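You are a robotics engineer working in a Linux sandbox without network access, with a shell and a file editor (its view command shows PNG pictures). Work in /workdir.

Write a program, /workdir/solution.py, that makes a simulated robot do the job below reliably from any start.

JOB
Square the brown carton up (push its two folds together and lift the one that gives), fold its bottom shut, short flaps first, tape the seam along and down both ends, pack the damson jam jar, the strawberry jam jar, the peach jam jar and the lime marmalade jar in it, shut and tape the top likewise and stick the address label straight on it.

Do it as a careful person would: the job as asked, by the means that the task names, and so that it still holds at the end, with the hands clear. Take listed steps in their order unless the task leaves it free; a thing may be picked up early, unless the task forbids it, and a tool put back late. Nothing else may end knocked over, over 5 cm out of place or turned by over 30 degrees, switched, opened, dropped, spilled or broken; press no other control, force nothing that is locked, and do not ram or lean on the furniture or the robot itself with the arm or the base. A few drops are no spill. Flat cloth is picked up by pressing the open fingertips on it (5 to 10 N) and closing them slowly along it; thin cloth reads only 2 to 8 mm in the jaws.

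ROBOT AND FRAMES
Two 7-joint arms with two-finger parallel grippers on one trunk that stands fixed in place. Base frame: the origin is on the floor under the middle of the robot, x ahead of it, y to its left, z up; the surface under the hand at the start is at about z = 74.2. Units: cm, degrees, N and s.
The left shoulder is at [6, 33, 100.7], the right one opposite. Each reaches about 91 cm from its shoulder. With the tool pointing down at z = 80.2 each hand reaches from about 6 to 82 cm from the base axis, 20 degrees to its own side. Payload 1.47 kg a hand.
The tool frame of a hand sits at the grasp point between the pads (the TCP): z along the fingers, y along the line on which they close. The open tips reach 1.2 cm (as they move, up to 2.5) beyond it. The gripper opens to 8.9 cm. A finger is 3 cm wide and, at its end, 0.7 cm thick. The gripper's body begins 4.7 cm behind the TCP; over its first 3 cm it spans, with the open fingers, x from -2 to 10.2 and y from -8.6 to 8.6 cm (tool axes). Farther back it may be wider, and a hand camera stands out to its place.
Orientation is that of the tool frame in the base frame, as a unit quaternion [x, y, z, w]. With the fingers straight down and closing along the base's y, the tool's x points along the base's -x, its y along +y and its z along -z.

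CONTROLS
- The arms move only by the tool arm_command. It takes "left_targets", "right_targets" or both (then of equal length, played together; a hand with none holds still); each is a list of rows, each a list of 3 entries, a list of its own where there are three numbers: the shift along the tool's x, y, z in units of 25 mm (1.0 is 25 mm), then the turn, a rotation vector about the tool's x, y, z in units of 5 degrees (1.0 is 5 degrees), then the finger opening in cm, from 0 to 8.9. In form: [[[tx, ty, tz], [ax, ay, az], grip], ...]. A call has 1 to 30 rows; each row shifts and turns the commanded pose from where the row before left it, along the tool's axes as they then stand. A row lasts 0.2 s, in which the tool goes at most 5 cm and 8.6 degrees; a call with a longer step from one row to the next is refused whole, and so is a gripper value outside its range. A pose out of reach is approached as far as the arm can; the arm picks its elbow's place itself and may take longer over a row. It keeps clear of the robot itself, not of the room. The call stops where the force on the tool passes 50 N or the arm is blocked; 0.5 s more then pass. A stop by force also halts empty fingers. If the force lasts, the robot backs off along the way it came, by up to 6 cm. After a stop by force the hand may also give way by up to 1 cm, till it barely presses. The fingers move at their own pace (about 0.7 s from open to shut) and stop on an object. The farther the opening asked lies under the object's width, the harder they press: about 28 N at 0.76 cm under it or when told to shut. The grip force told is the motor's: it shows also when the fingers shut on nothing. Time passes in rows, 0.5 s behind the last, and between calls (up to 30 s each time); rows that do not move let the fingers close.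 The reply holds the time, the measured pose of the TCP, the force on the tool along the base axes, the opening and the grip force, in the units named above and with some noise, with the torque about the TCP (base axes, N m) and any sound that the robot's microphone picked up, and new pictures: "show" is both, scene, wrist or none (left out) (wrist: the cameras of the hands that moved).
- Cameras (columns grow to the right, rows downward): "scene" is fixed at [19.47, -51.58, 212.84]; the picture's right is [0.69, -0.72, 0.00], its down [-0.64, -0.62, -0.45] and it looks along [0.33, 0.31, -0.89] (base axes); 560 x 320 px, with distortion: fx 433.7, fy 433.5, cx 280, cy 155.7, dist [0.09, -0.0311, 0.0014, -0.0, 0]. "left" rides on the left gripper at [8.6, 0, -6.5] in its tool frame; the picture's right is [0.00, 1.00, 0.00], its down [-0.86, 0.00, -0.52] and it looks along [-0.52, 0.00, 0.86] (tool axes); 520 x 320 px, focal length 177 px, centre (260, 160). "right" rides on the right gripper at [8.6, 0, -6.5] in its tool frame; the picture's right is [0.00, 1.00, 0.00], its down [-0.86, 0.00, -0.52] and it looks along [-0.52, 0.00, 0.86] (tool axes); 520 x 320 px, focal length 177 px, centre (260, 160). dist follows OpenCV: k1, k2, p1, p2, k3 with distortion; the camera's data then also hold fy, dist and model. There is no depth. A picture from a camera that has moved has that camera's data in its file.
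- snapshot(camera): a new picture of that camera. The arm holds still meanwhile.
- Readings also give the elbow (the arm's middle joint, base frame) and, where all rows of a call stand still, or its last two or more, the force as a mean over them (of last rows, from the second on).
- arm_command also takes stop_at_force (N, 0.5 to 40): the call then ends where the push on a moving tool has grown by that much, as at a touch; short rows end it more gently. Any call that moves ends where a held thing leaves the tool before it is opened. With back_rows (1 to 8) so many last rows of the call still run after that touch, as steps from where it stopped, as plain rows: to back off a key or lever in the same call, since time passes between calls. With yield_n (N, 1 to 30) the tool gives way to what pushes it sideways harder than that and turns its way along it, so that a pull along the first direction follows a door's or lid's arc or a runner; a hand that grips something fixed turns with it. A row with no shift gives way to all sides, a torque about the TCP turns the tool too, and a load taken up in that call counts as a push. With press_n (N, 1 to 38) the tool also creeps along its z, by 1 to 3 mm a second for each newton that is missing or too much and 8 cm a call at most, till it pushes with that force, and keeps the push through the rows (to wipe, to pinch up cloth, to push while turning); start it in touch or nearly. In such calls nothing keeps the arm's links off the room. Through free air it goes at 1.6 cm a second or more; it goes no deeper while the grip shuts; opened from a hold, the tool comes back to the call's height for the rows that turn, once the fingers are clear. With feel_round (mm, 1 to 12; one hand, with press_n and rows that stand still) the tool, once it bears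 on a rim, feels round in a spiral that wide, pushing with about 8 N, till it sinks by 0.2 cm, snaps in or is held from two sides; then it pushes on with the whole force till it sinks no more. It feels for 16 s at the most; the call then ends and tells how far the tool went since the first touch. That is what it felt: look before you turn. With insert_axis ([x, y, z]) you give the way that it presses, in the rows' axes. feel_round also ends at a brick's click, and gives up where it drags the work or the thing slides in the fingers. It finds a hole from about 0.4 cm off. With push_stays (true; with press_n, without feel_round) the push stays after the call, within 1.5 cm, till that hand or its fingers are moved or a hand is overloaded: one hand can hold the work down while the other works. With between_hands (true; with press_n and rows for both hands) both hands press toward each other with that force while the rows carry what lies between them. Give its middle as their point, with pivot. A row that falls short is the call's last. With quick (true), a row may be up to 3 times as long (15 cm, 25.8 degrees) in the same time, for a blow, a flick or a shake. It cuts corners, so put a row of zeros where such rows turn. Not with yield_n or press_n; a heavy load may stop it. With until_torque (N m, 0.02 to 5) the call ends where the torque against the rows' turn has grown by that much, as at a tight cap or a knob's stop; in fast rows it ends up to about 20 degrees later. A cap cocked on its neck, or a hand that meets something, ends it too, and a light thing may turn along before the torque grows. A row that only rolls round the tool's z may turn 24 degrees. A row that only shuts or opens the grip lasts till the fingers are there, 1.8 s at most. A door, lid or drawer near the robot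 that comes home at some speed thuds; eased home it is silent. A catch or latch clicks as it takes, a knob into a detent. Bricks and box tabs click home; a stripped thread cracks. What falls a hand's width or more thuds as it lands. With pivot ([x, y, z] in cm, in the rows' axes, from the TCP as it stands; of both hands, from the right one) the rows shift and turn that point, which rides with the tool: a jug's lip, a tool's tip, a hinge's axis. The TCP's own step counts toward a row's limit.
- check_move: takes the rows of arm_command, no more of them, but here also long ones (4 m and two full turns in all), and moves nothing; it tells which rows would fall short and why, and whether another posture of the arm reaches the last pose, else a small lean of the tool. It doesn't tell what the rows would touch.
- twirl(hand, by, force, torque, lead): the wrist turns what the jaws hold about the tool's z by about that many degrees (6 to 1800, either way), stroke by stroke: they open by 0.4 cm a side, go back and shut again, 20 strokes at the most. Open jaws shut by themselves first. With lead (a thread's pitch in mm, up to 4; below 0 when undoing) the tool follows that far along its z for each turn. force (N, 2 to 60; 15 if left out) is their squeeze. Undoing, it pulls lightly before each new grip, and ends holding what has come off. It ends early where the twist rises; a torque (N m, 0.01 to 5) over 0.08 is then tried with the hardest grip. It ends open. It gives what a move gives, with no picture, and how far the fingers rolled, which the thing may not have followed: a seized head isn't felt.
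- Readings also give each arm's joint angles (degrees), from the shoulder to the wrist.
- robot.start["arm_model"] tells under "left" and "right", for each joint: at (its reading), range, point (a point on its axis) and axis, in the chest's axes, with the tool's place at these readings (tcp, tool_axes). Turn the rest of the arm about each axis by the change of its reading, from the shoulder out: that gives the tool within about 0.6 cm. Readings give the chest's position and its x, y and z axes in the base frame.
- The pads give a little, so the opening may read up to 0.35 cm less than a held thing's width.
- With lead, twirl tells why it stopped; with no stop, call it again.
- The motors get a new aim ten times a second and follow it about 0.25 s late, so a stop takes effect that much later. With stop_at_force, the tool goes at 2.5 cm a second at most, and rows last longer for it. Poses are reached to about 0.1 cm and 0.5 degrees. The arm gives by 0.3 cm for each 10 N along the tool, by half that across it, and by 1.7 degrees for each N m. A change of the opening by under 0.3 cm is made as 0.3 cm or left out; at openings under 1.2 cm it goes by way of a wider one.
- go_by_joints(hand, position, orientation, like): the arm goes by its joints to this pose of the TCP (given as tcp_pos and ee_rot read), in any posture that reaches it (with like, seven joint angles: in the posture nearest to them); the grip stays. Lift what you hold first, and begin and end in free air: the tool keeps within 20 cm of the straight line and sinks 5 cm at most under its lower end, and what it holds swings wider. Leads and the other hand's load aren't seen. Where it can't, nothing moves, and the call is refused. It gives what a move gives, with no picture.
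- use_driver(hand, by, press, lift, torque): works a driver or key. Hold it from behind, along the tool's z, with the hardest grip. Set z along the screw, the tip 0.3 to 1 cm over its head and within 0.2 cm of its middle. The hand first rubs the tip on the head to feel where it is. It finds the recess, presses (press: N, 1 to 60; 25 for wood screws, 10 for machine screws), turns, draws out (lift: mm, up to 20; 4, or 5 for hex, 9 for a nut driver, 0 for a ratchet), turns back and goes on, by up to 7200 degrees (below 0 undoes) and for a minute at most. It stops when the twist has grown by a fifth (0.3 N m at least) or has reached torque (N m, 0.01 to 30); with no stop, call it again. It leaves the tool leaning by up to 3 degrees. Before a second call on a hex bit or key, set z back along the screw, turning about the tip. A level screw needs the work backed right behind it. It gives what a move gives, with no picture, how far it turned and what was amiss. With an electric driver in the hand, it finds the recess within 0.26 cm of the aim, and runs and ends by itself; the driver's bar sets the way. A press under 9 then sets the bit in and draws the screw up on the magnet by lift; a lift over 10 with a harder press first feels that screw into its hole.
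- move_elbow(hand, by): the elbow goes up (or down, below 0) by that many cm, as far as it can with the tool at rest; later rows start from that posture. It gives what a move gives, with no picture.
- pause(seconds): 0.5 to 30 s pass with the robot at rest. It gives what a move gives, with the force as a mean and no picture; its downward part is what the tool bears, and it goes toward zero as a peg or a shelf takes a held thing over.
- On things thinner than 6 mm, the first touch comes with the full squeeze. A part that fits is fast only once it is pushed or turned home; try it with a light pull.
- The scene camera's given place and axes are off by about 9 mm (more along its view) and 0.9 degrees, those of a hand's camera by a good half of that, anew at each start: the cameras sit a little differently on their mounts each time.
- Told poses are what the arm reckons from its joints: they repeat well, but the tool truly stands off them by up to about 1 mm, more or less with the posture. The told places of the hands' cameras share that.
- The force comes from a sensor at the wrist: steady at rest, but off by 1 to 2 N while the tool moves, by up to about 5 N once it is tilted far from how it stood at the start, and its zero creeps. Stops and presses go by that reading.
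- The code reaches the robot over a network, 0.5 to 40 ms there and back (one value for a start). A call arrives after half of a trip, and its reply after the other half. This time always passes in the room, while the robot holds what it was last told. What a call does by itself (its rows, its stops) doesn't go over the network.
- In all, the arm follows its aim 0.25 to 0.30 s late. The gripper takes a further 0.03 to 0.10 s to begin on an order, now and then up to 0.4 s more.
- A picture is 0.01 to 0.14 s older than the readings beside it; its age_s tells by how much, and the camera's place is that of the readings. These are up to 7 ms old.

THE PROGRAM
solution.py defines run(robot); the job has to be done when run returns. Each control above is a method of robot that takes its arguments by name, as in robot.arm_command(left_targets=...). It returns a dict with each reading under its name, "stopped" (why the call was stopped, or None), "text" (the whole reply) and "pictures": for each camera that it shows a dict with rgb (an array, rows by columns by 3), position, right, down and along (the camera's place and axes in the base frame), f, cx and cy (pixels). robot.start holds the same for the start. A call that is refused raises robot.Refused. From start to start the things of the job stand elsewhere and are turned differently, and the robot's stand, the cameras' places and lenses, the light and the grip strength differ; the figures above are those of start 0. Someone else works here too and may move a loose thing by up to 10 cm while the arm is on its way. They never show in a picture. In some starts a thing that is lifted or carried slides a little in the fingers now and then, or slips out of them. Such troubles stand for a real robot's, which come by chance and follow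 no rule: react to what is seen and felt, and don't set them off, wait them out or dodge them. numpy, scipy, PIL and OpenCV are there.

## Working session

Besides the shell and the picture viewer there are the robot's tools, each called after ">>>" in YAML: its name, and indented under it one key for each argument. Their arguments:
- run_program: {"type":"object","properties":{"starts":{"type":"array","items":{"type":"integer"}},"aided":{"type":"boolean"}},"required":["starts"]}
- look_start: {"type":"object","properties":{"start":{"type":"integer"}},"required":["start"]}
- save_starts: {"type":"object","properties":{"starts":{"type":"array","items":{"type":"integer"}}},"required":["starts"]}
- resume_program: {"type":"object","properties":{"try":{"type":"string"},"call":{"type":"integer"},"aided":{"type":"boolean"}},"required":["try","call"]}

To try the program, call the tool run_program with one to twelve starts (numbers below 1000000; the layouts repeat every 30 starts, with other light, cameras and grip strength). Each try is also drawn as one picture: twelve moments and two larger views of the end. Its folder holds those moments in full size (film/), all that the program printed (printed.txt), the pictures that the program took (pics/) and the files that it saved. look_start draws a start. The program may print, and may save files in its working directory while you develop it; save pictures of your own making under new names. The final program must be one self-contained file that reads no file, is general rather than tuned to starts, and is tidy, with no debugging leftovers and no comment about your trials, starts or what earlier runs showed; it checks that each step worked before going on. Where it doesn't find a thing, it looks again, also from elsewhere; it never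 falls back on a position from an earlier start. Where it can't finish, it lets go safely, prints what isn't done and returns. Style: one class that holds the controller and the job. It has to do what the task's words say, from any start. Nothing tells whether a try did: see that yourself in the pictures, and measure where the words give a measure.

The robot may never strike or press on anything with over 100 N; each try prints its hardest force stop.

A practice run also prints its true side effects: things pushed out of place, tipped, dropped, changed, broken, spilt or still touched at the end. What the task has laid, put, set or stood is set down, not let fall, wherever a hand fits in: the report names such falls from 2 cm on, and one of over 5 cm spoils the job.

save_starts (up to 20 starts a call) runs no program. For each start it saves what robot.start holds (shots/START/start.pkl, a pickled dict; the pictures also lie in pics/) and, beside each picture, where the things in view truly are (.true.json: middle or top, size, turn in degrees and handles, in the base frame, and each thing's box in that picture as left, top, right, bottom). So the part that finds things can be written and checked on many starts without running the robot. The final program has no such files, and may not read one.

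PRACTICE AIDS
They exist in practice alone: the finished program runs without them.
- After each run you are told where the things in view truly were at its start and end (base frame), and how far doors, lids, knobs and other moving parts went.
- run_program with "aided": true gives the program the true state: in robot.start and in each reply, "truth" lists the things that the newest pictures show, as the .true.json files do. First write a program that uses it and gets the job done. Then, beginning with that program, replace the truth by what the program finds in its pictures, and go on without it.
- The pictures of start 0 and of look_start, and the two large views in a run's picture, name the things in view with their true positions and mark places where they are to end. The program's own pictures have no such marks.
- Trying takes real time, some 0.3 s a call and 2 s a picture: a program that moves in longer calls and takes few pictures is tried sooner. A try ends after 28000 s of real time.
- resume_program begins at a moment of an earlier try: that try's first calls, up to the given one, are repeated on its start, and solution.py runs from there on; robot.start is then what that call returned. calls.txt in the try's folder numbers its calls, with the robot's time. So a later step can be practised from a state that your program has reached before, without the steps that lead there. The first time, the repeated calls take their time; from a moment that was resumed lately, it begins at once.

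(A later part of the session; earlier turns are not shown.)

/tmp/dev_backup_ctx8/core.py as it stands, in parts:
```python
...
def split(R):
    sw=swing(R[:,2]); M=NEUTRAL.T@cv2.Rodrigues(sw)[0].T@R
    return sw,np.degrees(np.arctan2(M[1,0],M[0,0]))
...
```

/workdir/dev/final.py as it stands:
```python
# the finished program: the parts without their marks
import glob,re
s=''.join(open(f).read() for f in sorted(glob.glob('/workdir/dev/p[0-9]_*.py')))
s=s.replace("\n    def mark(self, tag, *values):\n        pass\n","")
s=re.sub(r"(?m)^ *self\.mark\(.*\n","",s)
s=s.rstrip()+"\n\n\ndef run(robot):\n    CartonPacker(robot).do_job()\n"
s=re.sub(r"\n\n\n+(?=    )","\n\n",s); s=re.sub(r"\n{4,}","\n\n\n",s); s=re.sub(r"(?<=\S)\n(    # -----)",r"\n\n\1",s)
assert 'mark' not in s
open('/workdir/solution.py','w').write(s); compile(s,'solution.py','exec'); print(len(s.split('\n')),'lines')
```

>>> run_program:
  starts: [363,1001,1002,1003,1004,1005,1006,1007]
  aided: true

```text
start 363: the program ran to its end; ended at 376 s after 214 calls; force stops 1, the hardest at 50 N; side effects: none; picture: runs/123_start363/film.png
truly, at the start (base frame, cm): brown carton middle [65.1, -14.5, 74.4], turned -72.0 degrees; damson jam jar middle [44.9, 10.2, 77.1], turned -85.0 degrees; brown carton inside top [61.3, -15.7, 81.5], turned -72.0 degrees; strawberry jam jar middle [56.1, 5.8, 77.1], turned 152.0 degrees; peach jam jar middle [57.3, 18.6, 77.1], turned 33.0 degrees; lime marmalade jar middle [47.4, 21.1, 77.1], turned 178.0 degrees; address label middle [68.4, 7.0, 81.5], turned -92.0 degrees; brown carton left bottom flap middle [56.8, -14.0, 75.0], turned to 0.0 degrees (shut 90.0, open 0.0); brown carton front bottom flap middle [57.4, -17.0, 74.4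], turned to 0.0 degrees (shut 90.0, open 0.0); brown carton left wall middle [64.2, -11.7, 75.0], turned to 2.0 degrees (shut 90.0, open 0.0)
truly, at the end (base frame, cm): brown carton middle [51.4, -19.7, 85.8], turned -46.0 degrees; damson jam jar middle [44.9, 10.2, 77.1], turned -85.0 degrees; brown carton inside top [56.5, -14.6, 89.8], turned -46.0 degrees; strawberry jam jar middle [56.1, 5.8, 77.1], turned 152.0 degrees; peach jam jar middle [57.3, 18.6, 77.1], turned 33.0 degrees; lime marmalade jar middle [47.4, 21.1, 77.1], turned 178.0 degrees; address label middle [68.4, 7.0, 81.5], turned -92.0 degrees; red tape gun middle [80.8, -44.5, 76.7], turned 107.0 degrees; carton leaflet middle [98.1, -46.0, 87.3], turned -91.0 degrees; brown carton right top flap middle [63.6, -21.9, 78.1], turned to 0.6 degrees (shut 90.0, open 0.0); brown carton right wall middle [63.7, -21.9, 85.8], turned to 89.8 degrees (shut 90.0, open 0.0); brown carton right bottom flap middle [61.2, -19.4, 90.3], turned to 86.1 degrees (shut 90.0, open 0.0); tower post middle [76.3, -88.1, 80.9], turned -90.0 degrees; brown carton front top flap middle [51.4, -19.6, 77.7], turned to 1.0 degrees (shut 90.0, open 0.0); tower post middle [76.3, -92.3, 80.9], turned -90.0 degrees; brown carton front bottom flap middle [53.2, -17.9, 92.9], turned to 45.4 degrees (shut 90.0, open 0.0)
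truly, parts that move: brown carton left bottom flap turns from 90 (shut) to 0 (open) degrees: 0 at the start, 0 to 103.8 on the way, 86.4 at the end; brown carton front bottom flap turns from 90 (shut) to 0 (open) degrees: 0 at the start, -0.6 to 82.6 on the way, 45.4 at the end; brown carton left wall turns from 90 (shut) to 0 (open) degrees: 2 at the start, 2 to 135 on the way, 89.8 at the end; brown carton back bottom flap turns from 90 (shut) to 0 (open) degrees: 0 at the start, -0.1 to 55.9 on the way, 29.9 at the end; brown carton back wall turns from 90 (shut) to 0 (open) degrees: 178 at the start, 45 to 178 on the way, 90.2 at the end; brown carton left top flap turns from 90 (shut) to 0 (open) degrees: 0 at the start, 0 to 0 on the way, 0 at the end; brown carton front top flap turns from 90 (shut) to 0 (open) degrees: 0 at the start, -1.3 to 1.6 on the way, 1 at the end; brown carton back top flap turns from 90 (shut) to 0 (open) degrees: 0 at the start, -0.3 to 1.2 on the way, 1.1 at the end

start 1001: the program ran to its end; ended at 395 s after 216 calls; force stops 0; side effects: none; picture: runs/123_start1001/film.png
truly, at the start (base frame, cm): brown carton middle [69.3, -24.0, 74.4], turned -77.0 degrees; damson jam jar middle [58.6, -0.4, 77.1], turned 26.0 degrees; brown carton inside top [65.5, -24.9, 81.5], turned -77.0 degrees; strawberry jam jar middle [60.3, 17.1, 77.1], turned 13.0 degrees; peach jam jar middle [71.0, 18.0, 77.1], turned -95.0 degrees; lime marmalade jar middle [58.6, 8.1, 77.1], turned 110.0 degrees; address label middle [71.2, 2.6, 81.5], turned -87.0 degrees; brown carton left bottom flap middle [61.1, -22.8, 75.0], turned to 0.0 degrees (shut 90.0, open 0.0); brown carton front bottom flap middle [61.4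, -25.9, 74.4], turned to 0.0 degrees (shut 90.0, open 0.0); brown carton left wall middle [68.6, -21.1, 75.0], turned to 2.0 degrees (shut 90.0, open 0.0); label feeder middle [73.8, 2.7, 77.7], turned -87.0 degrees; brown carton back bottom flap middle [64.6, -39.5, 75.3], turned to 0.0 degrees (shut 90.0, open 0.0); brown carton left top flap middle [76.2, -19.3, 75.0], turned to 0.0 degrees (shut 90.0, open 0.0)
truly, at the end (base frame, cm): brown carton middle [56.0, -24.2, 85.8], turned -36.0 degrees; damson jam jar middle [58.6, -0.4, 77.1], turned 26.0 degrees; brown carton inside top [60.2, -18.5, 89.8], turned -36.0 degrees; strawberry jam jar middle [60.3, 17.1, 77.1], turned 13.0 degrees; peach jam jar middle [71.0, 18.0, 77.1], turned -95.0 degrees; lime marmalade jar middle [58.6, 8.1, 77.1], turned 110.0 degrees; address label middle [71.2, 2.6, 81.5], turned -87.0 degrees; brown carton front bottom flap middle [57.5, -22.2, 92.9], turned to 45.7 degrees (shut 90.0, open 0.0); brown carton front top flap middle [56.0, -24.2, 77.7], turned to -0.2 degrees (shut 90.0, open 0.0); brown carton right bottom flap middle [65.6, -22.4, 90.3], turned to 85.9 degrees (shut 90.0, open 0.0); brown carton right wall middle [68.5, -24.5, 85.8], turned to 89.5 degrees (shut 90.0, open 0.0); brown carton left bottom flap middle [55.0, -14.6, 90.2], turned to 86.6 degrees (shut 90.0, open 0.0); brown carton right top flap middle [68.4, -24.5, 78.1], turned to 0.5 degrees (shut 90.0, open 0.0); red tape gun middle [84.2, -55.3, 76.7], turned 140.0 degrees; brown carton back bottom flap middle [63.5, -14.2, 93.5], turned to 30.5 degrees (shut 90.0, open 0.0); brown carton left wall middle [52.1, -12.4, 85.8], turned to 89.5 degrees (shut 90.0, open 0.0)
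truly, parts that move: brown carton left bottom flap turns from 90 (shut) to 0 (open) degrees: 0 at the start, 0 to 103.5 on the way, 86.6 at the end; brown carton front bottom flap turns from 90 (shut) to 0 (open) degrees: 0 at the start, -0.2 to 83.6 on the way, 45.7 at the end; brown carton left wall turns from 90 (shut) to 0 (open) degrees: 2 at the start, 2 to 135 on the way, 89.5 at the end; brown carton back bottom flap turns from 90 (shut) to 0 (open) degrees: 0 at the start, 0 to 55.7 on the way, 30.5 at the end; brown carton left top flap turns from 90 (shut) to 0 (open) degrees: 0 at the start, 0 to 0 on the way, 0 at the end; brown carton front top flap turns from 90 (shut) to 0 (open) degrees: 0 at the start, -0.3 to 1.3 on the way, -0.2 at the end; brown carton back wall turns from 90 (shut) to 0 (open) degrees: 178 at the start, 45 to 178 on the way, 90.5 at the end; brown carton back top flap turns from 90 (shut) to 0 (open) degrees: 0 at the start, -0.2 to 1.7 on the way, 1.4 at the end

start 1002: the program ran to its end; ended at 358 s after 205 calls; force stops 0; side effects: none; picture: runs/123_start1002/film.png
truly, at the start (base frame, cm): brown carton middle [60.9, -15.5, 74.4], turned -66.0 degrees; damson jam jar middle [54.4, 24.7, 77.1], turned -80.0 degrees; brown carton inside top [57.3, -17.1, 81.5], turned -66.0 degrees; strawberry jam jar middle [55.7, 6.3, 77.1], turned 39.0 degrees; peach jam jar middle [66.1, 25.8, 77.1], turned 80.0 degrees; lime marmalade jar middle [58.2, 15.3, 77.1], turned -108.0 degrees; address label middle [74.0, 12.6, 81.5], turned -83.0 degrees; brown carton front bottom flap middle [53.5, -18.8, 74.4], turned to 0.0 degrees (shut 90.0, open 0.0); brown carton back bottom flap middle [59.2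, -31.5, 75.3], turned to 0.0 degrees (shut 90.0, open 0.0); brown carton left bottom flap middle [52.6, -15.9, 75.0], turned to 0.0 degrees (shut 90.0, open 0.0); brown carton back wall middle [66.6, -28.2, 75.3], turned to 178.0 degrees (shut 90.0, open 0.0); brown carton left wall middle [59.7, -12.7, 75.0], turned to 2.0 degrees (shut 90.0, open 0.0); brown carton left top flap middle [66.7, -9.5, 75.0], turned to 0.0 degrees (shut 90.0, open 0.0); brown carton front top flap middle [68.3, -12.1, 74.4], turned to 0.0 degrees (shut 90.0, open 0.0); brown carton back top flap middle [74.0, -24.9, 75.3], turned to 0.0 degrees (shut 90.0, open 0.0); red tape gun middle [67.9, -52.4, 76.9], turned 3.0 degrees
truly, at the end (base frame, cm): brown carton middle [51.1, -19.1, 85.8], turned -50.0 degrees; damson jam jar middle [54.4, 24.7, 77.1], turned -80.0 degrees; brown carton inside top [56.6, -14.5, 89.8], turned -50.0 degrees; strawberry jam jar middle [55.7, 6.3, 77.1], turned 39.0 degrees; peach jam jar middle [66.1, 25.8, 77.1], turned 80.0 degrees; lime marmalade jar middle [58.2, 15.3, 77.1], turned -108.0 degrees; address label middle [74.0, 12.6, 81.5], turned -83.0 degrees; red tape gun middle [88.0, -22.1, 81.1], turned 140.0 degrees; brown carton right wall middle [63.2, -22.4, 85.8], turned to 89.6 degrees (shut 90.0, open 0.0); brown carton right bottom flap middle [60.9, -19.7, 90.3], turned to 86.1 degrees (shut 90.0, open 0.0); brown carton back bottom flap middle [60.9, -11.1, 93.5], turned to 29.4 degrees (shut 90.0, open 0.0); brown carton right top flap middle [63.1, -22.4, 78.1], turned to 0.9 degrees (shut 90.0, open 0.0); brown carton back wall middle [62.2, -10.0, 85.8], turned to 90.4 degrees (shut 90.0, open 0.0); brown carton front bottom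 flap middle [53.1, -17.5, 92.9], turned to 46.7 degrees (shut 90.0, open 0.0); brown carton back top flap middle [62.2, -10.1, 77.7], turned to 1.2 degrees (shut 90.0, open 0.0); carton leaflet middle [101.8, -39.1, 87.3], turned -95.0 degrees
truly, parts that move: brown carton front bottom flap turns from 90 (shut) to 0 (open) degrees: 0 at the start, -0.2 to 84.8 on the way, 46.7 at the end; brown carton back bottom flap turns from 90 (shut) to 0 (open) degrees: 0 at the start, -0.9 to 55.1 on the way, 29.4 at the end; brown carton left bottom flap turns from 90 (shut) to 0 (open) degrees: 0 at the start, 0 to 101.5 on the way, 86.7 at the end; brown carton back wall turns from 90 (shut) to 0 (open) degrees: 178 at the start, 45.1 to 178 on the way, 90.4 at the end; brown carton left wall turns from 90 (shut) to 0 (open) degrees: 2 at the start, 2 to 134.9 on the way, 89.6 at the end; brown carton left top flap turns from 90 (shut) to 0 (open) degrees: 0 at the start, 0 to 0 on the way, 0 at the end; brown carton front top flap turns from 90 (shut) to 0 (open) degrees: 0 at the start, 0 to 1.6 on the way, 0.8 at the end; brown carton back top flap turns from 90 (shut) to 0 (open) degrees: 0 at the start, -0.6 to 1.2 on the way, 1.2 at the end

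start 1003: the program ran to its end; ended at 268 s after 137 calls; force stops 0; side effects: none; picture: runs/123_start1003/film.png
truly, at the start (base frame, cm): damson jam jar middle [61.7, 13.0, 77.1], turned 1.0 degrees; brown carton inside top [65.8, -18.0, 81.5], turned -103.0 degrees; strawberry jam jar middle [60.1, 1.7, 77.1], turned -1.0 degrees; peach jam jar middle [82.0, 19.8, 77.1], turned -85.0 degrees; lime marmalade jar middle [69.1, 6.0, 77.1], turned -88.0 degrees; address label middle [79.7, 7.4, 81.5], turned -88.0 degrees; brown carton back bottom flap middle [58.7, -30.7, 75.3], turned to 0.0 degrees (shut 90.0, open 0.0); brown carton front bottom flap middle [61.7, -17.0, 74.4], turned to 0.0 degrees (shut 90.0, open 0.0); brown carton left bottom flap middle [62.8, -14.2, 75.0], turned to 0.0 degrees (shut 90.0, open 0.0); brown carton back wall middle [66.6, -32.5, 75.3], turned to 178.0 degrees (shut 90.0, open 0.0); brown carton left wall middle [70.3, -15.9, 75.0], turned to 2.0 degrees (shut 90.0, open 0.0); brown carton back top flap middle [74.5, -34.3, 75.3], turned to 0.0 degrees (shut 90.0, open 0.0); brown carton front top flap middle [77.6, -20.6, 74.4], turned to 0.0 degrees (shut 90.0, open 0.0); brown carton left top flap middle [77.9, -17.6, 75.0], turned to 0.0 degrees (shut 90.0, open 0.0); red tape gun middle [72.9, -53.5, 76.9], turned 6.0 degrees
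truly, at the end (base frame, cm): brown carton middle [59.6, -26.9, 85.8], turned -41.0 degrees; damson jam jar middle [61.7, 13.0, 77.1], turned 1.0 degrees; brown carton inside top [64.3, -21.5, 89.8], turned -41.0 degrees; strawberry jam jar middle [60.1, 1.7, 77.1], turned -1.0 degrees; peach jam jar middle [82.0, 19.8, 77.1], turned -85.0 degrees; lime marmalade jar middle [69.1, 6.0, 77.1], turned -88.0 degrees; address label middle [79.7, 7.4, 81.5], turned -88.0 degrees; red tape gun middle [69.3, -57.9, 76.9], turned 19.0 degrees; brown carton right wall middle [72.1, -28.2, 85.8], turned to 89.4 degrees (shut 90.0, open 0.0); brown carton right bottom flap middle [69.4, -25.8, 90.3], turned to 85.8 degrees (shut 90.0, open 0.0); brown carton front bottom flap middle [61.3, -25.0, 92.9], turned to 46.1 degrees (shut 90.0, open 0.0); brown carton right top flap middle [72.1, -28.2, 78.1], turned to -0.0 degrees (shut 90.0, open 0.0); brown carton front top flap middle [59.6, -26.9, 77.7], turned to 1.0 degrees (shut 90.0, open 0.0); brown carton back bottom flap middle [67.9, -17.5, 93.5], turned to 29.9 degrees (shut 90.0, open 0.0); brown carton left bottom flap middle [59.3, -17.2, 90.2], turned to 86.8 degrees (shut 90.0, open 0.0); brown carton back wall middle [69.1, -16.1, 85.8], turned to 90.6 degrees (shut 90.0, open 0.0)
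truly, parts that move: brown carton back bottom flap turns from 90 (shut) to 0 (open) degrees: 0 at the start, -1 to 55.6 on the way, 29.9 at the end; brown carton front bottom flap turns from 90 (shut) to 0 (open) degrees: 0 at the start, -0.2 to 83.4 on the way, 46.1 at the end; brown carton left bottom flap turns from 90 (shut) to 0 (open) degrees: 0 at the start, 0 to 103.5 on the way, 86.8 at the end; brown carton back wall turns from 90 (shut) to 0 (open) degrees: 178 at the start, 45 to 178 on the way, 90.6 at the end; brown carton left wall turns from 90 (shut) to 0 (open) degrees: 2 at the start, 2 to 135 on the way, 89.4 at the end; brown carton back top flap turns from 90 (shut) to 0 (open) degrees: 0 at the start, 0 to 1.4 on the way, 1.4 at the end; brown carton front top flap turns from 90 (shut) to 0 (open) degrees: 0 at the start, -0.2 to 1.7 on the way, 1 at the end; brown carton left top flap turns from 90 (shut) to 0 (open) degrees: 0 at the start, 0 to 0 on the way, 0 at the end

start 1004: the program ran to its end; ended at 414 s after 230 calls; force stops 0; side effects: none; picture: runs/123_start1004/film.png
truly, at the start (base frame, cm): brown carton middle [50.9, -15.9, 74.4], turned -62.0 degrees; damson jam jar middle [49.4, 19.8, 77.1], turned 87.0 degrees; brown carton inside top [47.4, -17.7, 81.5], turned -62.0 degrees; strawberry jam jar middle [58.0, 26.3, 77.1], turned 88.0 degrees; peach jam jar middle [46.0, 11.2, 77.1], turned -12.0 degrees; lime marmalade jar middle [54.8, 11.4, 77.1], turned -114.0 degrees; address label middle [66.0, 13.0, 81.5], turned -90.0 degrees; brown carton left bottom flap middle [42.6, -16.9, 75.0], turned to 0.0 degrees (shut 90.0, open 0.0); brown carton front bottom flap middle [43.7,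 -19.7, 74.4], turned to 0.0 degrees (shut 90.0, open 0.0); brown carton left wall middle [49.5, -13.2, 75.0], turned to 2.0 degrees (shut 90.0, open 0.0); brown carton left top flap middle [56.3, -9.6, 75.0], turned to 0.0 degrees (shut 90.0, open 0.0); brown carton front top flap middle [58.1, -12.1, 74.4], turned to 0.0 degrees (shut 90.0, open 0.0); brown carton back bottom flap middle [50.3, -32.1, 75.3], turned to 0.0 degrees (shut 90.0, open 0.0); label feeder middle [68.6, 13.0, 77.7], turned -90.0 degrees; brown carton back wall middle [57.5, -28.2, 75.3], turned to 178.0 degrees (shut 90.0, open 0.0); brown carton right bottom flap middle [52.1, -34.5, 74.6], turned to -0.0 degrees (shut 90.0, open 0.0)
truly, at the end (base frame, cm): brown carton middle [47.5, -15.6, 85.8], turned -29.0 degrees; damson jam jar middle [49.4, 19.8, 77.1], turned 87.0 degrees; brown carton inside top [50.9, -9.3, 89.8], turned -29.0 degrees; strawberry jam jar middle [58.0, 26.3, 77.1], turned 88.0 degrees; peach jam jar middle [46.0, 11.2, 77.1], turned -12.0 degrees; lime marmalade jar middle [54.8, 11.4, 77.1], turned -114.0 degrees; address label middle [66.0, 13.0, 81.5], turned -90.0 degrees; red tape gun middle [78.8, -28.3, 77.0], turned 87.0 degrees; carton leaflet middle [92.2, -42.0, 87.3], turned -103.0 degrees; brown carton right wall middle [59.9, -14.2, 85.8], turned to 89.8 degrees (shut 90.0, open 0.0); brown carton right top flap middle [59.8, -14.2, 78.1], turned to 1.4 degrees (shut 90.0, open 0.0); brown carton right bottom flap middle [56.8, -12.5, 90.3], turned to 86.1 degrees (shut 90.0, open 0.0); press plunger middle [107.5, -30.0, 81.3], turned -90.0 degrees; press barrel middle [107.5, -21.0, 79.7], turned -90.0 degrees; brown carton front bottom flap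 middle [48.7, -13.4, 92.9], turned to 45.1 degrees (shut 90.0, open 0.0); brown carton front top flap middle [47.5, -15.6, 77.7], turned to 0.9 degrees (shut 90.0, open 0.0)
truly, parts that move: brown carton left bottom flap turns from 90 (shut) to 0 (open) degrees: 0 at the start, 0 to 102.5 on the way, 86.3 at the end; brown carton front bottom flap turns from 90 (shut) to 0 (open) degrees: 0 at the start, -0.6 to 82.8 on the way, 45.1 at the end; brown carton left wall turns from 90 (shut) to 0 (open) degrees: 2 at the start, 2 to 135 on the way, 89.8 at the end; brown carton left top flap turns from 90 (shut) to 0 (open) degrees: 0 at the start, 0 to 0 on the way, 0 at the end; brown carton front top flap turns from 90 (shut) to 0 (open) degrees: 0 at the start, 0 to 1.5 on the way, 0.9 at the end; brown carton back bottom flap turns from 90 (shut) to 0 (open) degrees: 0 at the start, -1.3 to 55.2 on the way, 29.4 at the end; brown carton back wall turns from 90 (shut) to 0 (open) degrees: 178 at the start, 45 to 178 on the way, 90.2 at the end; brown carton right bottom flap turns from 90 (shut) to 0 (open) degrees: -0 at the start, -0 to 103.1 on the way, 86.1 at the end

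start 1005: the program ran to its end; ended at 313 s after 167 calls; force stops 0; side effects: none; picture: runs/123_start1005/film.png
truly, at the start (base frame, cm): brown carton middle [63.9, -28.6, 74.4], turned -107.0 degrees; damson jam jar middle [63.6, 12.1, 77.1], turned 109.0 degrees; brown carton inside top [60.1, -27.4, 81.5], turned -107.0 degrees; strawberry jam jar middle [51.0, 5.3, 77.1], turned -60.0 degrees; peach jam jar middle [51.8, -3.2, 77.1], turned 100.0 degrees; lime marmalade jar middle [60.0, 0.5, 77.1], turned 9.0 degrees; address label middle [73.8, -1.8, 81.5], turned -82.0 degrees; brown carton back bottom flap middle [52.0, -39.5, 75.3], turned to 0.0 degrees (shut 90.0, open 0.0); brown carton front bottom flap middle [56.2, -26.2, 74.4], turned to 0.0 degrees (shut 90.0, open 0.0); brown carton left bottom flap middle [57.4, -23.4, 75.0], turned to 0.0 degrees (shut 90.0, open 0.0); label feeder middle [76.4, -1.4, 77.7], turned -82.0 degrees; brown carton right bottom flap middle [51.4, -42.5, 74.6], turned to -0.0 degrees (shut 90.0, open 0.0); brown carton back wall middle [59.7, -42.0, 75.3], turned to 178.0 degrees (shut 90.0, open 0.0); brown carton left wall middle [64.8, -25.7, 75.0], turned to 2.0 degrees (shut 90.0, open 0.0)
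truly, at the end (base frame, cm): brown carton middle [53.0, -27.0, 85.8], turned -39.0 degrees; damson jam jar middle [63.6, 12.1, 77.1], turned 109.0 degrees; brown carton inside top [57.5, -21.4, 89.8], turned -39.0 degrees; strawberry jam jar middle [51.0, 5.3, 77.1], turned -60.0 degrees; peach jam jar middle [51.8, -3.2, 77.1], turned 100.0 degrees; lime marmalade jar middle [60.0, 0.5, 77.1], turned 9.0 degrees; address label middle [73.8, -1.8, 81.5], turned -82.0 degrees; red tape gun middle [84.3, -38.3, 77.1], turned 109.0 degrees; brown carton right wall middle [65.5, -27.8, 85.8], turned to 89.4 degrees (shut 90.0, open 0.0); brown carton right bottom flap middle [62.7, -25.6, 90.3], turned to 85.8 degrees (shut 90.0, open 0.0); brown carton right top flap middle [65.4, -27.8, 78.1], turned to 0.5 degrees (shut 90.0, open 0.0); brown carton front bottom flap middle [54.6, -25.0, 92.9], turned to 45.2 degrees (shut 90.0, open 0.0); carton leaflet middle [103.0, -54.2, 87.3], turned -97.0 degrees; brown carton back bottom flap middle [61.0, -17.3, 93.5], turned to 30.4 degrees (shut 90.0, open 0.0); brown carton back wall middle [62.1, -15.9, 85.8], turned to 90.6 degrees (shut 90.0, open 0.0); brown carton front top flap middle [53.0, -26.9, 77.7], turned to 0.4 degrees (shut 90.0, open 0.0)
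truly, parts that move: brown carton back bottom flap turns from 90 (shut) to 0 (open) degrees: 0 at the start, -1.4 to 55.8 on the way, 30.4 at the end; brown carton front bottom flap turns from 90 (shut) to 0 (open) degrees: 0 at the start, -0.4 to 82.3 on the way, 45.2 at the end; brown carton left bottom flap turns from 90 (shut) to 0 (open) degrees: 0 at the start, 0 to 104.5 on the way, 86.7 at the end; brown carton right bottom flap turns from 90 (shut) to 0 (open) degrees: -0 at the start, -0 to 103.8 on the way, 85.8 at the end; brown carton back wall turns from 90 (shut) to 0 (open) degrees: 178 at the start, 45 to 178 on the way, 90.6 at the end; brown carton left wall turns from 90 (shut) to 0 (open) degrees: 2 at the start, 2 to 135 on the way, 89.4 at the end; brown carton left top flap turns from 90 (shut) to 0 (open) degrees: 0 at the start, 0 to 0 on the way, 0 at the end; brown carton front top flap turns from 90 (shut) to 0 (open) degrees: 0 at the start, -0.2 to 1.7 on the way, 0.4 at the end

start 1006: the program ran to its end; ended at 384 s after 215 calls; force stops 1, the hardest at 50 N; side effects: none; picture: runs/123_start1006/film.png
truly, at the start (base frame, cm): brown carton middle [61.6, -20.1, 74.4], turned -90.0 degrees; damson jam jar middle [53.1, 16.0, 77.1], turned -105.0 degrees; brown carton inside top [57.6, -20.1, 81.5], turned -90.0 degrees; strawberry jam jar middle [52.6, 4.3, 77.1], turned 130.0 degrees; peach jam jar middle [65.0, 18.1, 77.1], turned 14.0 degrees; lime marmalade jar middle [63.2, 5.2, 77.1], turned 116.0 degrees; address label middle [75.2, 8.2, 81.5], turned -85.0 degrees; brown carton back bottom flap middle [53.3, -34.0, 75.3], turned to 0.0 degrees (shut 90.0, open 0.0); brown carton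 back wall middle [61.5, -34.1, 75.3], turned to 178.0 degrees (shut 90.0, open 0.0); brown carton front bottom flap middle [53.4, -20.0, 74.4], turned to 0.0 degrees (shut 90.0, open 0.0); brown carton left bottom flap middle [53.8, -17.0, 75.0], turned to 0.0 degrees (shut 90.0, open 0.0); brown carton left wall middle [61.6, -17.1, 75.0], turned to 2.0 degrees (shut 90.0, open 0.0); brown carton back top flap middle [69.6, -34.1, 75.3], turned to 0.0 degrees (shut 90.0, open 0.0); brown carton front top flap middle [69.7, -20.2, 74.4], turned to 0.0 degrees (shut 90.0, open 0.0); brown carton left top flap middle [69.3, -17.1, 75.0], turned to 0.0 degrees (shut 90.0, open 0.0); label feeder middle [77.8, 8.4, 77.7], turned -85.0 degrees
truly, at the end (base frame, cm): brown carton middle [53.1, -22.7, 85.8], turned -35.0 degrees; damson jam jar middle [53.1, 16.0, 77.1], turned -105.0 degrees; brown carton inside top [57.3, -16.9, 89.8], turned -35.0 degrees; strawberry jam jar middle [52.6, 4.3, 77.1], turned 130.0 degrees; peach jam jar middle [65.0, 18.1, 77.1], turned 14.0 degrees; lime marmalade jar middle [63.2, 5.2, 77.1], turned 116.0 degrees; address label middle [75.2, 8.2, 81.5], turned -85.0 degrees; brown carton front bottom flap middle [54.6, -20.6, 92.9], turned to 46.2 degrees (shut 90.0, open 0.0); brown carton front top flap middle [53.2, -22.7, 77.7], turned to 0.7 degrees (shut 90.0, open 0.0); brown carton right bottom flap middle [62.7, -20.7, 90.3], turned to 85.9 degrees (shut 90.0, open 0.0); brown carton right wall middle [65.6, -22.8, 85.8], turned to 89.4 degrees (shut 90.0, open 0.0); brown carton left bottom flap middle [51.9, -13.1, 90.2], turned to 86.8 degrees (shut 90.0, open 0.0); brown carton right top flap middle [65.6, -22.7,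 78.1], turned to 1.5 degrees (shut 90.0, open 0.0); brown carton left wall middle [49.0, -11.0, 85.8], turned to 89.4 degrees (shut 90.0, open 0.0)
truly, parts that move: brown carton back bottom flap turns from 90 (shut) to 0 (open) degrees: 0 at the start, 0 to 55.4 on the way, 29.9 at the end; brown carton back wall turns from 90 (shut) to 0 (open) degrees: 178 at the start, 45.2 to 178 on the way, 90.6 at the end; brown carton front bottom flap turns from 90 (shut) to 0 (open) degrees: 0 at the start, -0.3 to 83.8 on the way, 46.2 at the end; brown carton left bottom flap turns from 90 (shut) to 0 (open) degrees: 0 at the start, 0 to 102.2 on the way, 86.8 at the end; brown carton left wall turns from 90 (shut) to 0 (open) degrees: 2 at the start, 2 to 134.8 on the way, 89.4 at the end; brown carton back top flap turns from 90 (shut) to 0 (open) degrees: 0 at the start, -0.2 to 1.1 on the way, 1.1 at the end; brown carton front top flap turns from 90 (shut) to 0 (open) degrees: 0 at the start, 0 to 1.2 on the way, 0.7 at the end; brown carton left top flap turns from 90 (shut) to 0 (open) degrees: 0 at the start, 0 to 0 on the way, 0 at the end

start 1007: the program ran to its end; ended at 384 s after 218 calls; force stops 0; side effects: none; picture: runs/123_start1007/film.png
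truly, at the start (base frame, cm): damson jam jar middle [58.0, 3.3, 77.1], turned 87.0 degrees; brown carton inside top [56.9, -20.8, 81.5], turned -108.0 degrees; strawberry jam jar middle [48.9, 4.5, 77.1], turned 135.0 degrees; peach jam jar middle [53.7, 14.0, 77.1], turned 19.0 degrees; lime marmalade jar middle [68.8, 16.2, 77.1], turned 177.0 degrees; address label middle [71.0, 3.0, 81.5], turned -90.0 degrees; brown carton front bottom flap middle [52.9, -19.5, 74.4], turned to 0.0 degrees (shut 90.0, open 0.0); brown carton left bottom flap middle [54.2, -16.8, 75.0], turned to 0.0 degrees (shut 90.0, open 0.0); brown carton back bottom flap middle [48.6, -32.8, 75.3], turned to 0.0 degrees (shut 90.0, open 0.0); brown carton left wall middle [61.6, -19.2, 75.0], turned to 2.0 degrees (shut 90.0, open 0.0); brown carton back wall middle [56.3, -35.3, 75.3], turned to 178.0 degrees (shut 90.0, open 0.0); brown carton left top flap middle [68.9, -21.6, 75.0], turned to 0.0 degrees (shut 90.0, open 0.0); brown carton front top flap middle [68.4, -24.5, 74.4], turned to 0.0 degrees (shut 90.0, open 0.0); brown carton back top flap middle [64.0, -37.8, 75.3], turned to 0.0 degrees (shut 90.0, open 0.0)
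truly, at the end (base frame, cm): brown carton middle [56.3, -24.6, 85.8], turned -39.0 degrees; damson jam jar middle [58.0, 3.3, 77.1], turned 87.0 degrees; brown carton inside top [60.8, -19.0, 89.8], turned -39.0 degrees; strawberry jam jar middle [48.9, 4.5, 77.1], turned 135.0 degrees; peach jam jar middle [53.7, 14.0, 77.1], turned 19.0 degrees; lime marmalade jar middle [68.8, 16.2, 77.1], turned 177.0 degrees; address label middle [71.0, 3.0, 81.5], turned -90.0 degrees; red tape gun middle [78.5, -47.2, 76.8], turned 103.0 degrees; brown carton right wall middle [68.8, -25.4, 85.8], turned to 89.4 degrees (shut 90.0, open 0.0); carton leaflet middle [96.1, -49.1, 87.3], turned -87.0 degrees; brown carton right bottom flap middle [66.0, -23.1, 90.3], turned to 85.9 degrees (shut 90.0, open 0.0); brown carton right top flap middle [68.7, -25.3, 78.1], turned to 1.4 degrees (shut 90.0, open 0.0); brown carton front bottom flap middle [57.9, -22.6, 92.9], turned to 46.5 degrees (shut 90.0, open 0.0); brown carton back bottom flap middle [64.2, -14.8, 93.5], turned to 29.9 degrees (shut 90.0, open 0.0); brown carton front top flap middle [56.3, -24.6, 77.7], turned to 0.5 degrees (shut 90.0, open 0.0); brown carton back wall middle [65.3, -13.5, 85.8], turned to 90.6 degrees (shut 90.0, open 0.0)
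truly, parts that move: brown carton front bottom flap turns from 90 (shut) to 0 (open) degrees: 0 at the start, -0.1 to 84.1 on the way, 46.5 at the end; brown carton left bottom flap turns from 90 (shut) to 0 (open) degrees: 0 at the start, 0 to 101 on the way, 86.9 at the end; brown carton back bottom flap turns from 90 (shut) to 0 (open) degrees: 0 at the start, -2 to 55.7 on the way, 29.9 at the end; brown carton left wall turns from 90 (shut) to 0 (open) degrees: 2 at the start, 2 to 135 on the way, 89.4 at the end; brown carton back wall turns from 90 (shut) to 0 (open) degrees: 178 at the start, 45 to 178 on the way, 90.6 at the end; brown carton left top flap turns from 90 (shut) to 0 (open) degrees: 0 at the start, 0 to 0 on the way, 0 at the end; brown carton front top flap turns from 90 (shut) to 0 (open) degrees: 0 at the start, -0.7 to 0.9 on the way, 0.5 at the end; brown carton back top flap turns from 90 (shut) to 0 (open) degrees: 0 at the start, -0.1 to 1.6 on the way, 1.5 at the end
```

```bash
cd /workdir; for r in runs/123_*; do echo "== $r"; awk '/LET GO/{f=1} f' $r/log.txt | grep -v "carton fit\|   true\|   flaps\|gun in hand" | cut -c1-150 | awk '/gun fit None/{n++; next} {print}' | head -24; done; python3 - <<'E'
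import glob,cv2,numpy as np,os
ims=[]
for r in sorted(glob.glob('/workdir/runs/123_*')):
    f=sorted(glob.glob(r+'/pics/*scene.png'))
    im=cv2.imread(f[-1]); im=cv2.resize(im[60:320,200:560],None,fx=1.1,fy=1.1); cv2.putText(im,r.split('start')[1],(4,20),0,.7,(0,255,255),2); ims.append(im)
cv2.imwrite('/workdir/v/g.png',np.vstack([np.hstack(ims[:4]),np.hstack(ims[4:])]))
E
```

```text
== runs/123_start1001
137 LET GO [13.9,-2.0,7.0]
143 gun fit [ 87.55 -57.66 -81.57] 0.3
145 gun fit [ 87.43 -57.64 -83.04] 0.3
147 gun fit [ 87.52 -59.24 -81.21] 0.34
149 gun fit [ 85.22 -55.54 116.67] 0.29
155 fallen gun fit 0.58 [ 95.12 -58.39  63.88] [ 0.28  0.5  -0.82] [-0.28  0.86  0.42]
159 fallen gun fit 0
163 fallen gun fit 0.67 [ 89.07 -59.17  72.71] [ 0.63  0.11 -0.77] [0.56 0.62 0.55]
163 TROUBLE the tape gun is not to be seen L[-60.6,25.0,24.8] F[-0.1,-0.2,-0.2] w8.9 [-7,-29,1,119,1,90,-6] R[6.9,-33.8,12.7] F[-0.2,0.2,0.1] w8.8 [-3
169 gun fit [ 87.62 -57.75 -81.88] 0.31
171 gun fit [ 87.58 -57.71 -82.38] 0.31
173 gun fit [ 84.95 -54.83 114.51] 0.34
175 gun fit [ 85.35 -55.43 116.03] 0.3
181 fallen gun fit 0.61 [ 85.17 -56.96  76.42] [-0.77  0.57  0.29] [-0.62 -0.59 -0.52]
185 fallen gun fit 0
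189 fallen gun fit 0
189 TROUBLE the tape gun is not to be seen L[-60.6,25.0,24.8] F[0.1,-0.4,0.2] w8.9 [-7,-29,1,119,1,90,-6] R[6.9,-33.9,12.8] F[-0.2,0.1,0.2] w8.8 [-2,-
195 gun fit [ 87.55 -57.65 -81.67] 0.3
197 gun fit [ 87.55 -57.76 -82.19] 0.3
199 gun fit [ 87.33 -59.12 -83.33] 0.34
201 gun fit [ 85.43 -55.46 116.82] 0.29
207 fallen gun fit 0.58 [ 95.24 -58.46  63.93] [ 0.29  0.49 -0.82] [-0.3   0.86  0.41]
211 fallen gun fit 0
215 fallen gun fit 0.62 [ 86.13 -61.49  79.59] [-0.65  0.06  0.76] [-0.45 -0.83 -0.32]
== runs/123_start1002
155 LET GO [14.0,-1.8,7.2]
173 fallen gun fit 0.89 [ 88.13 -22.16  80.93] [-0.76  0.5  -0.4 ] [-0.49 -0.05  0.87]
177 fallen gun fit 0.9 [ 88.34 -22.26  80.63] [-0.68  0.58 -0.46] [-0.61 -0.08  0.79]
  !! 180  ['right hand out of reach, approached as far as the arm can: row 11 (row 11: the arm is stretched; short by 0.9 cm and 7.0 degrees)'] [[-4, 
180 TROUBLE a hand could not reach its place L[-51.5,26.8,24.9] F[-0.2,0.1,0.2] w8.9 [-4,-29,0,119,0,90,-5] R[20.4,6.9,7.0] F[0.1,-0.0,-0.1] w6.5 [0,6
190 gun fit [ 88.08 -22.3  146.65] 0.75
  !! 192  ['right hand out of reach, approached as far as the arm can: row 4 (row 4: the arm is stretched; short by 0.8 cm and 4.0 degrees)'] [[-4, -2
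192 TROUBLE a hand could not reach its place L[-51.5,26.8,24.9] F[0.2,0.0,0.0] w8.9 [-4,-29,0,119,0,90,-5] R[18.7,5.1,8.8] F[0.5,-0.1,-0.4] w6.5 [6,65
  !! 193  ['right hand out of reach, approached as far as the arm can: row 2 (row 2: joint 4 at its end (1 is at the shoulder); short by 2.5 cm and 0.
  !! 195  ['right hand out of reach, approached as far as the arm can: row 1 (row 1: joint 4 at its end (1 is at the shoulder); short by 3.2 cm and 0.
202 gun fit [ 88.11 -22.3  147.27] 0.77
  !! 204  ['right hand out of reach, approached as far as the arm can: row 4 (row 4: the arm is stretched; short by 0.9 cm and 5.0 degrees)'] [[-4, -2
204 TROUBLE a hand could not reach its place L[-51.5,26.8,24.9] F[0.0,0.1,0.1] w8.9 [-4,-29,0,119,0,90,-5] R[18.7,5.1,8.8] F[-0.2,-0.0,-0.5] w6.5 [6,6
204 FAILED a hand could not reach its place
      rw=89.6 rbo=86.1 babo=29.4 rt=0.9 baw=90.4 fbo=46.7 bat=1.2 | bc[-6.6,-7.7,0.0] rw[4.9,-2.7,0.0] baw[-3.7,6.3,0.0] -50.0
== runs/123_start1003
== runs/123_start1004
153 LET GO [13.6,-5.7,3.3]
172 fallen gun fit 0.88 [ 78.7  -28.35  76.61] [ 0.08  1.   -0.04] [0.03 0.04 1.  ]
176 fallen gun fit 0.91 [ 78.65 -28.58  76.54] [0.03 1.   0.04] [ 0.03 -0.04  1.  ]
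  !! 179  ['right hand out of reach, approached as far as the arm can: row 7 (row 7: the arm is stretched; short by 0.4 cm and 2.0 degrees)'] [[-5, -2
179 TROUBLE a hand could not reach its place L[-48.5,28.8,25.0] F[0.1,-0.1,0.1] w8.9 [-5,-29,0,119,0,90,-5] R[25.4,-4.8,3.1] F[-0.1,-0.7,0.8] w6.5 [-3
189 gun fit [ 60.88  22.11 108.25] 0.4
197 fallen gun fit 0.89 [ 78.77 -28.27  76.56] [ 0.08  1.   -0.04] [0.01 0.04 1.  ]
201 fallen gun fit 0.92 [ 78.67 -28.6   76.53] [0.03 1.   0.03] [ 0.02 -0.04  1.  ]
  !! 204  ['right hand out of reach, approached as far as the arm can: row 8 (row 8: the arm is stretched; short by 1.3 cm and 7.0 degrees)'] [[-5, -2
204 TROUBLE a hand could not reach its place L[-48.5,28.8,25.0] F[0.0,0.1,0.4] w8.9 [-5,-29,0,119,0,90,-5] R[25.2,-4.7,2.7] F[-0.1,-0.3,0.2] w6.5 [-3,
214 gun fit [ 60.9   21.96 108.67] 0.42
222 fallen gun fit 0.88 [ 78.7  -28.3   76.57] [ 0.08  1.   -0.04] [0.03 0.04 1.  ]
226 fallen gun fit 0.92 [ 78.72 -28.55  76.44] [0.03 1.   0.03] [ 0.01 -0.04  1.  ]
  !! 229  ['right hand out of reach, approached as far as the arm can: row 8 (row 8: the arm is stretched; short by 0.6 cm and 3.0 degrees)'] [[-5, -2
229 TROUBLE a hand could not reach its place L[-48.5,28.8,25.0] F[0.3,-0.2,0.1] w8.9 [-5,-29,0,119,0,90,-5] R[25.3,-4.5,2.0] F[-0.1,-0.3,-0.1] w6.5 [-
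229 FAILED a hand could not reach its place
      rw=89.8 rt=1.4 rbo=86.1 fbo=45.1 ft=0.9 | bc[-10.8,-7.6,0.0] rw[-1.5,0.8,0.0] -29.0
== runs/123_start1005
136 LET GO [14.0,-1.5,7.5]
142 gun fit [ 85.3  -39.66 -87.91] 0.49
144 gun fit [ 84.44 -38.01 107.4 ] 0.87
146 gun fit [ 84.18 -38.29 109.77] 0.86
  !! 148  ['right hand out of reach, approached as far as the arm can: row 4 (row 4: the arm is stretched; short by 0.5 cm and 3.0 degrees)'] [[-6, -2
148 TROUBLE a hand could not reach its place L[-61.9,25.5,24.8] F[0.2,0.5,0.1] w8.9 [-6,-29,1,119,0,89,-5] R[22.3,1.2,7.9] F[-0.7,0.4,-0.2] w6.5 [-8,6
154 gun fit [ 84.2  -38.31 109.38] 0.89
  !! 157  ['right hand out of reach, approached as far as the arm can: row 4 (row 4: the arm is stretched; short by 0.5 cm and 3.0 degrees)'] [[-6, -2
157 TROUBLE a hand could not reach its place L[-61.9,25.5,24.8] F[0.1,0.6,0.1] w8.9 [-6,-29,1,119,0,89,-5] R[22.4,1.2,7.9] F[-0.4,0.1,-0.5] w6.5 [-8,6
163 gun fit [ 84.19 -38.31 109.28] 0.89
  !! 166  ['right hand out of reach, approached as far as the arm can: row 4 (row 4: the arm is stretched; short by 0.4 cm and 2.0 degrees)'] [[-6, -2
166 TROUBLE a hand could not reach its place L[-61.9,25.5,24.8] F[-0.0,0.3,0.0] w8.9 [-6,-29,1,119,0,89,-5] R[22.4,1.1,7.9] F[-0.4,-0.1,-0.6] w6.5 [-8
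166 FAILED a hand could not reach its place
      rw=89.4 rbo=85.8 rt=0.5 fbo=45.2 babo=30.4 baw=90.6 ft=0.4 | bc[-6.0,-7.2,0.0] rw[3.2,1.2,0.0] baw[-7.7,7.0,0.0] -39.0
== runs/123_start1006
137 LET GO [13.8,-3.3,5.7]
143 gun fit [ 82.78 -48.99 -93.41] 0.37
145 gun fit [ 82.75 -49.01 -93.38] 0.37
149 gun fit [ 81.2  -44.85 104.88] 0.3
155 fallen gun fit 0
159 fallen gun fit 0.62 [ 86.69 -46.96  66.09] [ 0.22  0.44 -0.87] [0.74 0.5  0.44]
163 fallen gun fit 0
163 TROUBLE the tape gun is not to be seen L[-54.9,28.4,25.0] F[-0.2,-0.0,-0.5] w8.9 [-7,-29,1,118,0,90,-6] R[4.2,-38.3,12.9] F[-0.6,0.1,-0.1] w8.9 [-
169 gun fit [ 82.78 -48.94 -93.19] 0.38
171 gun fit [ 82.86 -49.14 -93.05] 0.36
173 gun fit [ 80.86 -44.39 104.66] 0.37
175 gun fit [ 80.89 -44.86 106.36] 0.3
181 fallen gun fit 0.72 [ 79.88 -44.51  74.63] [-0.59  0.8  -0.01] [-0.71 -0.53 -0.46]
185 fallen gun fit 0
  !! 188 stopped in row 24 (right hand): the force on the tool passed its limit at 50 N (the readings are from after th ['right hand out of reach, app
188 TROUBLE hard stop L[-54.9,28.4,25.0] F[-0.1,-0.1,-0.5] w8.9 [-7,-29,1,118,0,90,-6] R[31.7,-18.0,-4.7] F[-1.9,0.5,1.8] w6.5 [-80,104,80,82,3,33,-17
194 gun fit [ 83.27 -48.63 -85.09] 0.3
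196 gun fit [ 83.24 -48.56 -85.04] 0.3
198 gun fit [ 83.1  -48.72 -85.56] 0.33
206 fallen gun fit 0
210 fallen gun fit 0.64 [ 88.29 -48.33  65.96] [ 0.41  0.29 -0.87] [0.55 0.68 0.48]
214 fallen gun fit 0
214 TROUBLE the tape gun is not to be seen L[-54.9,28.4,25.0] F[-0.0,-0.4,-0.2] w8.9 [-7,-29,1,118,0,90,-6] R[4.2,-38.3,12.8] F[-1.0,0.2,-0.5] w8.9 [-
214 FAILED the tape gun is not to be seen
== runs/123_start1007
142 LET GO [13.8,-3.2,5.8]
152 gun fit [  78.12  -52.65 -121.9 ] 0.35
154 gun fit [  79.02  -51.1  -128.49] 0.36
160 fallen gun fit 0.75 [ 75.29 -47.93  78.56] [-0.22  0.97  0.07] [0.77 0.13 0.62]
164 fallen gun fit 0.61 [ 77.76 -48.26  71.51] [-0.11  0.93 -0.34] [0.99 0.12 0.  ]
  !! 167  ['right hand out of reach, approached as far as the arm can: row 3 (row 3: the arm is stretched; short by 1.0 cm and 6.0 degrees)'] [[-7, -2
167 TROUBLE a hand could not reach its place L[-54.7,28.4,24.9] F[-0.0,-0.1,0.2] w8.9 [-7,-29,1,119,0,90,-6] R[26.7,-12.4,9.6] F[-0.2,-0.1,0.3] w6.5 [
173 gun fit [  79.06  -52.33 -114.62] 0.33
175 gun fit [  79.09  -52.41 -113.53] 0.33
177 gun fit [  79.07  -52.36 -113.99] 0.35
179 gun fit [  79.31  -52.83 -111.31] 0.31
185 fallen gun fit 0.81 [ 78.17 -47.18  74.68] [-0.18  0.98 -0.03] [-0.84 -0.17 -0.51]
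189 fallen gun fit 0.77 [ 76.02 -47.2   76.92] [-0.13  0.99 -0.09] [0.73 0.15 0.67]
  !! 192  ['right hand out of reach, approached as far as the arm can: row 3 (row 3: the arm is stretched; short by 0.9 cm and 5.0 degrees)'] [[-7, -2
192 TROUBLE a hand could not reach its place L[-54.7,28.4,24.9] F[0.3,-0.1,0.0] w8.9 [-7,-29,1,119,0,90,-6] R[26.1,-12.0,9.2] F[-0.4,-0.1,-0.3] w6.5 [
198 gun fit [  79.19  -52.48 -111.49] 0.32
200 gun fit [  79.    -52.32 -114.83] 0.33
202 gun fit [  79.22  -52.47 -112.22] 0.34
204 gun fit [  79.42  -52.42 -112.21] 0.31
210 fallen gun fit 0.82 [ 78.12 -47.25  74.95] [-0.16  0.99 -0.05] [-0.84 -0.16 -0.52]
214 fallen gun fit 0.75 [ 74.5  -47.85  78.8 ] [-0.27  0.96  0.08] [0.73 0.15 0.67]
  !! 217  ['right hand out of reach, approached as far as the arm can: row 3 (row 3: the arm is stretched; short by 0.6 cm and 4.0 degrees)'] [[-7, -2
217 TROUBLE a hand could not reach its place L[-54.7,28.4,24.9] F[0.1,-0.1,0.1] w8.9 [-7,-29,1,119,0,90,-6] R[26.3,-12.4,9.3] F[-0.3,-0.1,0.0] w6.5 [-
217 FAILED a hand could not reach its place
== runs/123_start363
137 LET GO [14.2,1.2,10.2]
149 gun fit [  81.38  -48.41 -126.31] 0.4
155 fallen gun fit 0
159 fallen gun fit 0.6 [ 78.41 -44.73  76.25] [-0.25  0.97 -0.03] [0.75 0.21 0.63]
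163 fallen gun fit 0
163 TROUBLE the tape gun is not to be seen L[-53.9,27.5,24.9] F[0.8,0.1,0.7] w8.9 [-7,-29,1,119,0,90,-5] R[1.8,-37.3,12.9] F[0.5,-0.1,-0.5] w8.9 [-17,
175 gun fit [  81.19  -48.15 -129.82] 0.39
181 fallen gun fit 0.74 [ 72.79 -50.06  83.49] [-0.64  0.63  0.43] [0.66 0.17 0.73]
185 fallen gun fit 0.55 [ 80.44 -45.75  78.89] [-0.13  0.96  0.23] [0.97 0.07 0.25]
  !! 188  ['right hand out of reach, approached as far as the arm can: row 4 (row 4: the arm is stretched; short by 0.6 cm and 6.0 degrees)'] [[-7, -2
188 TROUBLE a hand could not reach its place L[-53.9,27.5,24.9] F[0.5,0.3,0.7] w8.9 [-7,-29,1,119,0,90,-5] R[27.3,-12.0,9.4] F[0.5,-0.2,-0.1] w6.5 [-1
206 fallen gun fit 0.75 [ 80.95 -44.16  73.84] [-0.18  0.98 -0.13] [-0.8  -0.22 -0.56]
210 fallen gun fit 0.74 [ 84.36 -46.13  70.31] [ 0.19  0.82 -0.54] [-0.82 -0.17 -0.55]
  !! 213 stopped in row 24 (right hand): the force on the tool passed its limit at 50 N (the readings are from after th ['right hand out of reach, app
213 TROUBLE hard stop L[-53.9,27.5,24.9] F[0.5,0.4,0.8] w8.9 [-7,-29,1,119,0,90,-5] R[29.1,-17.1,-5.1] F[0.7,-0.5,0.8] w6.4 [-86,104,75,107,-24,-2,-17
213 FAILED hard stop
      rt=0.6 rw=89.8 rbo=86.1 ft=1.0 | bc[-8.2,-7.0,0.0] rw[2.7,-0.9,0.0] -46.0
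```

View /workdir/v/g.png

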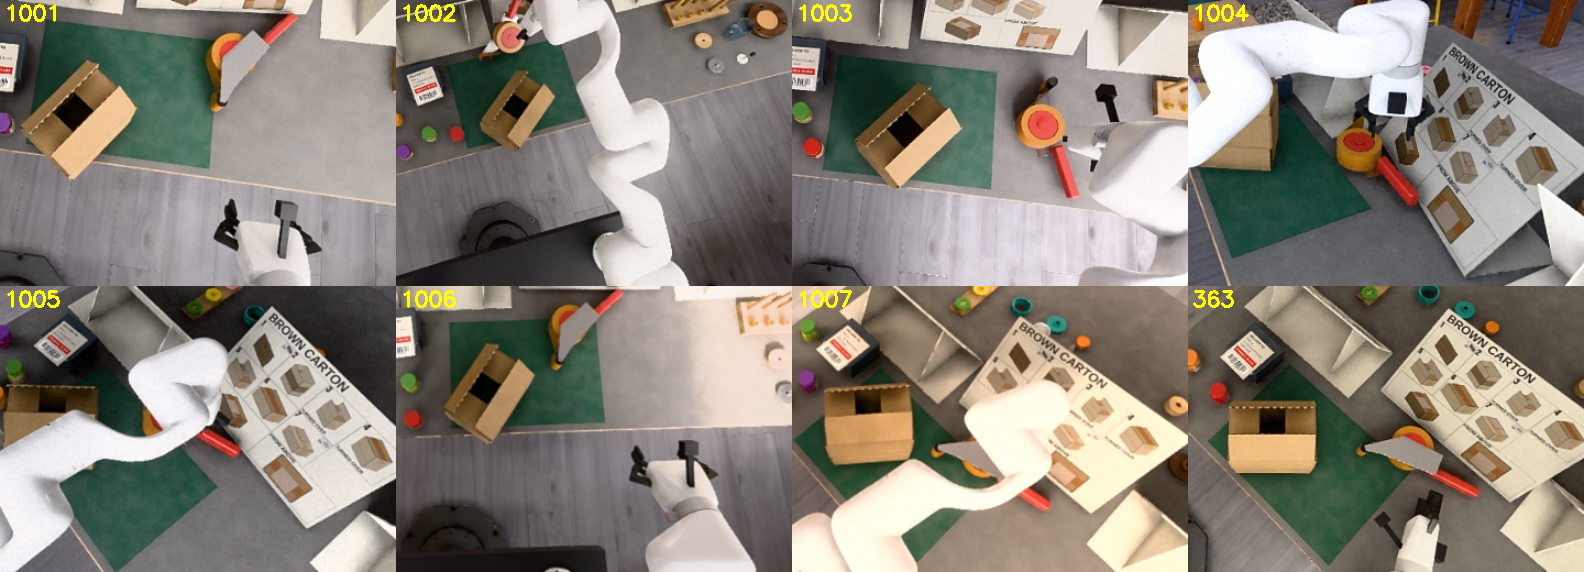

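```bash
cd /workdir && tail -4 runs/123_start1003/log.txt | cut -c1-200; cp dev/v121/p*.py dev/ && python3 dev/final.py && cmp solution.py dev/final_121.py && echo same
```

```text
134 at gun L[-57.4,26.3,24.8] F[0.7,-0.1,0.1] w8.9 [-7,-29,1,119,0,89,-6] R[25.9,-22.8,-10.2] F[-0.3,1.2,0.3] w6.5 [-57,48,42,110,38,-6,-81]
  !! 136 stopped in row 7 (right hand): the held thing left the tool; the commanded pose is now the measured one [] [[-7, -29, 1, 119, 0, 89, -6], [-22, 24, 0, 82, 4, 62, -23]]
136 FAILED the tape gun slipped out of the fingers
      rw=89.4 rbo=85.8 fbo=46.1 rt=-0.0 ft=1.0 babo=29.9 lbo=86.8 baw=90.6 | bc[0.0,-7.0,0.0] rw[10.3,0.2,0.0] baw[0.1,7.4,0.0] -41.0
1827 lines
same
```

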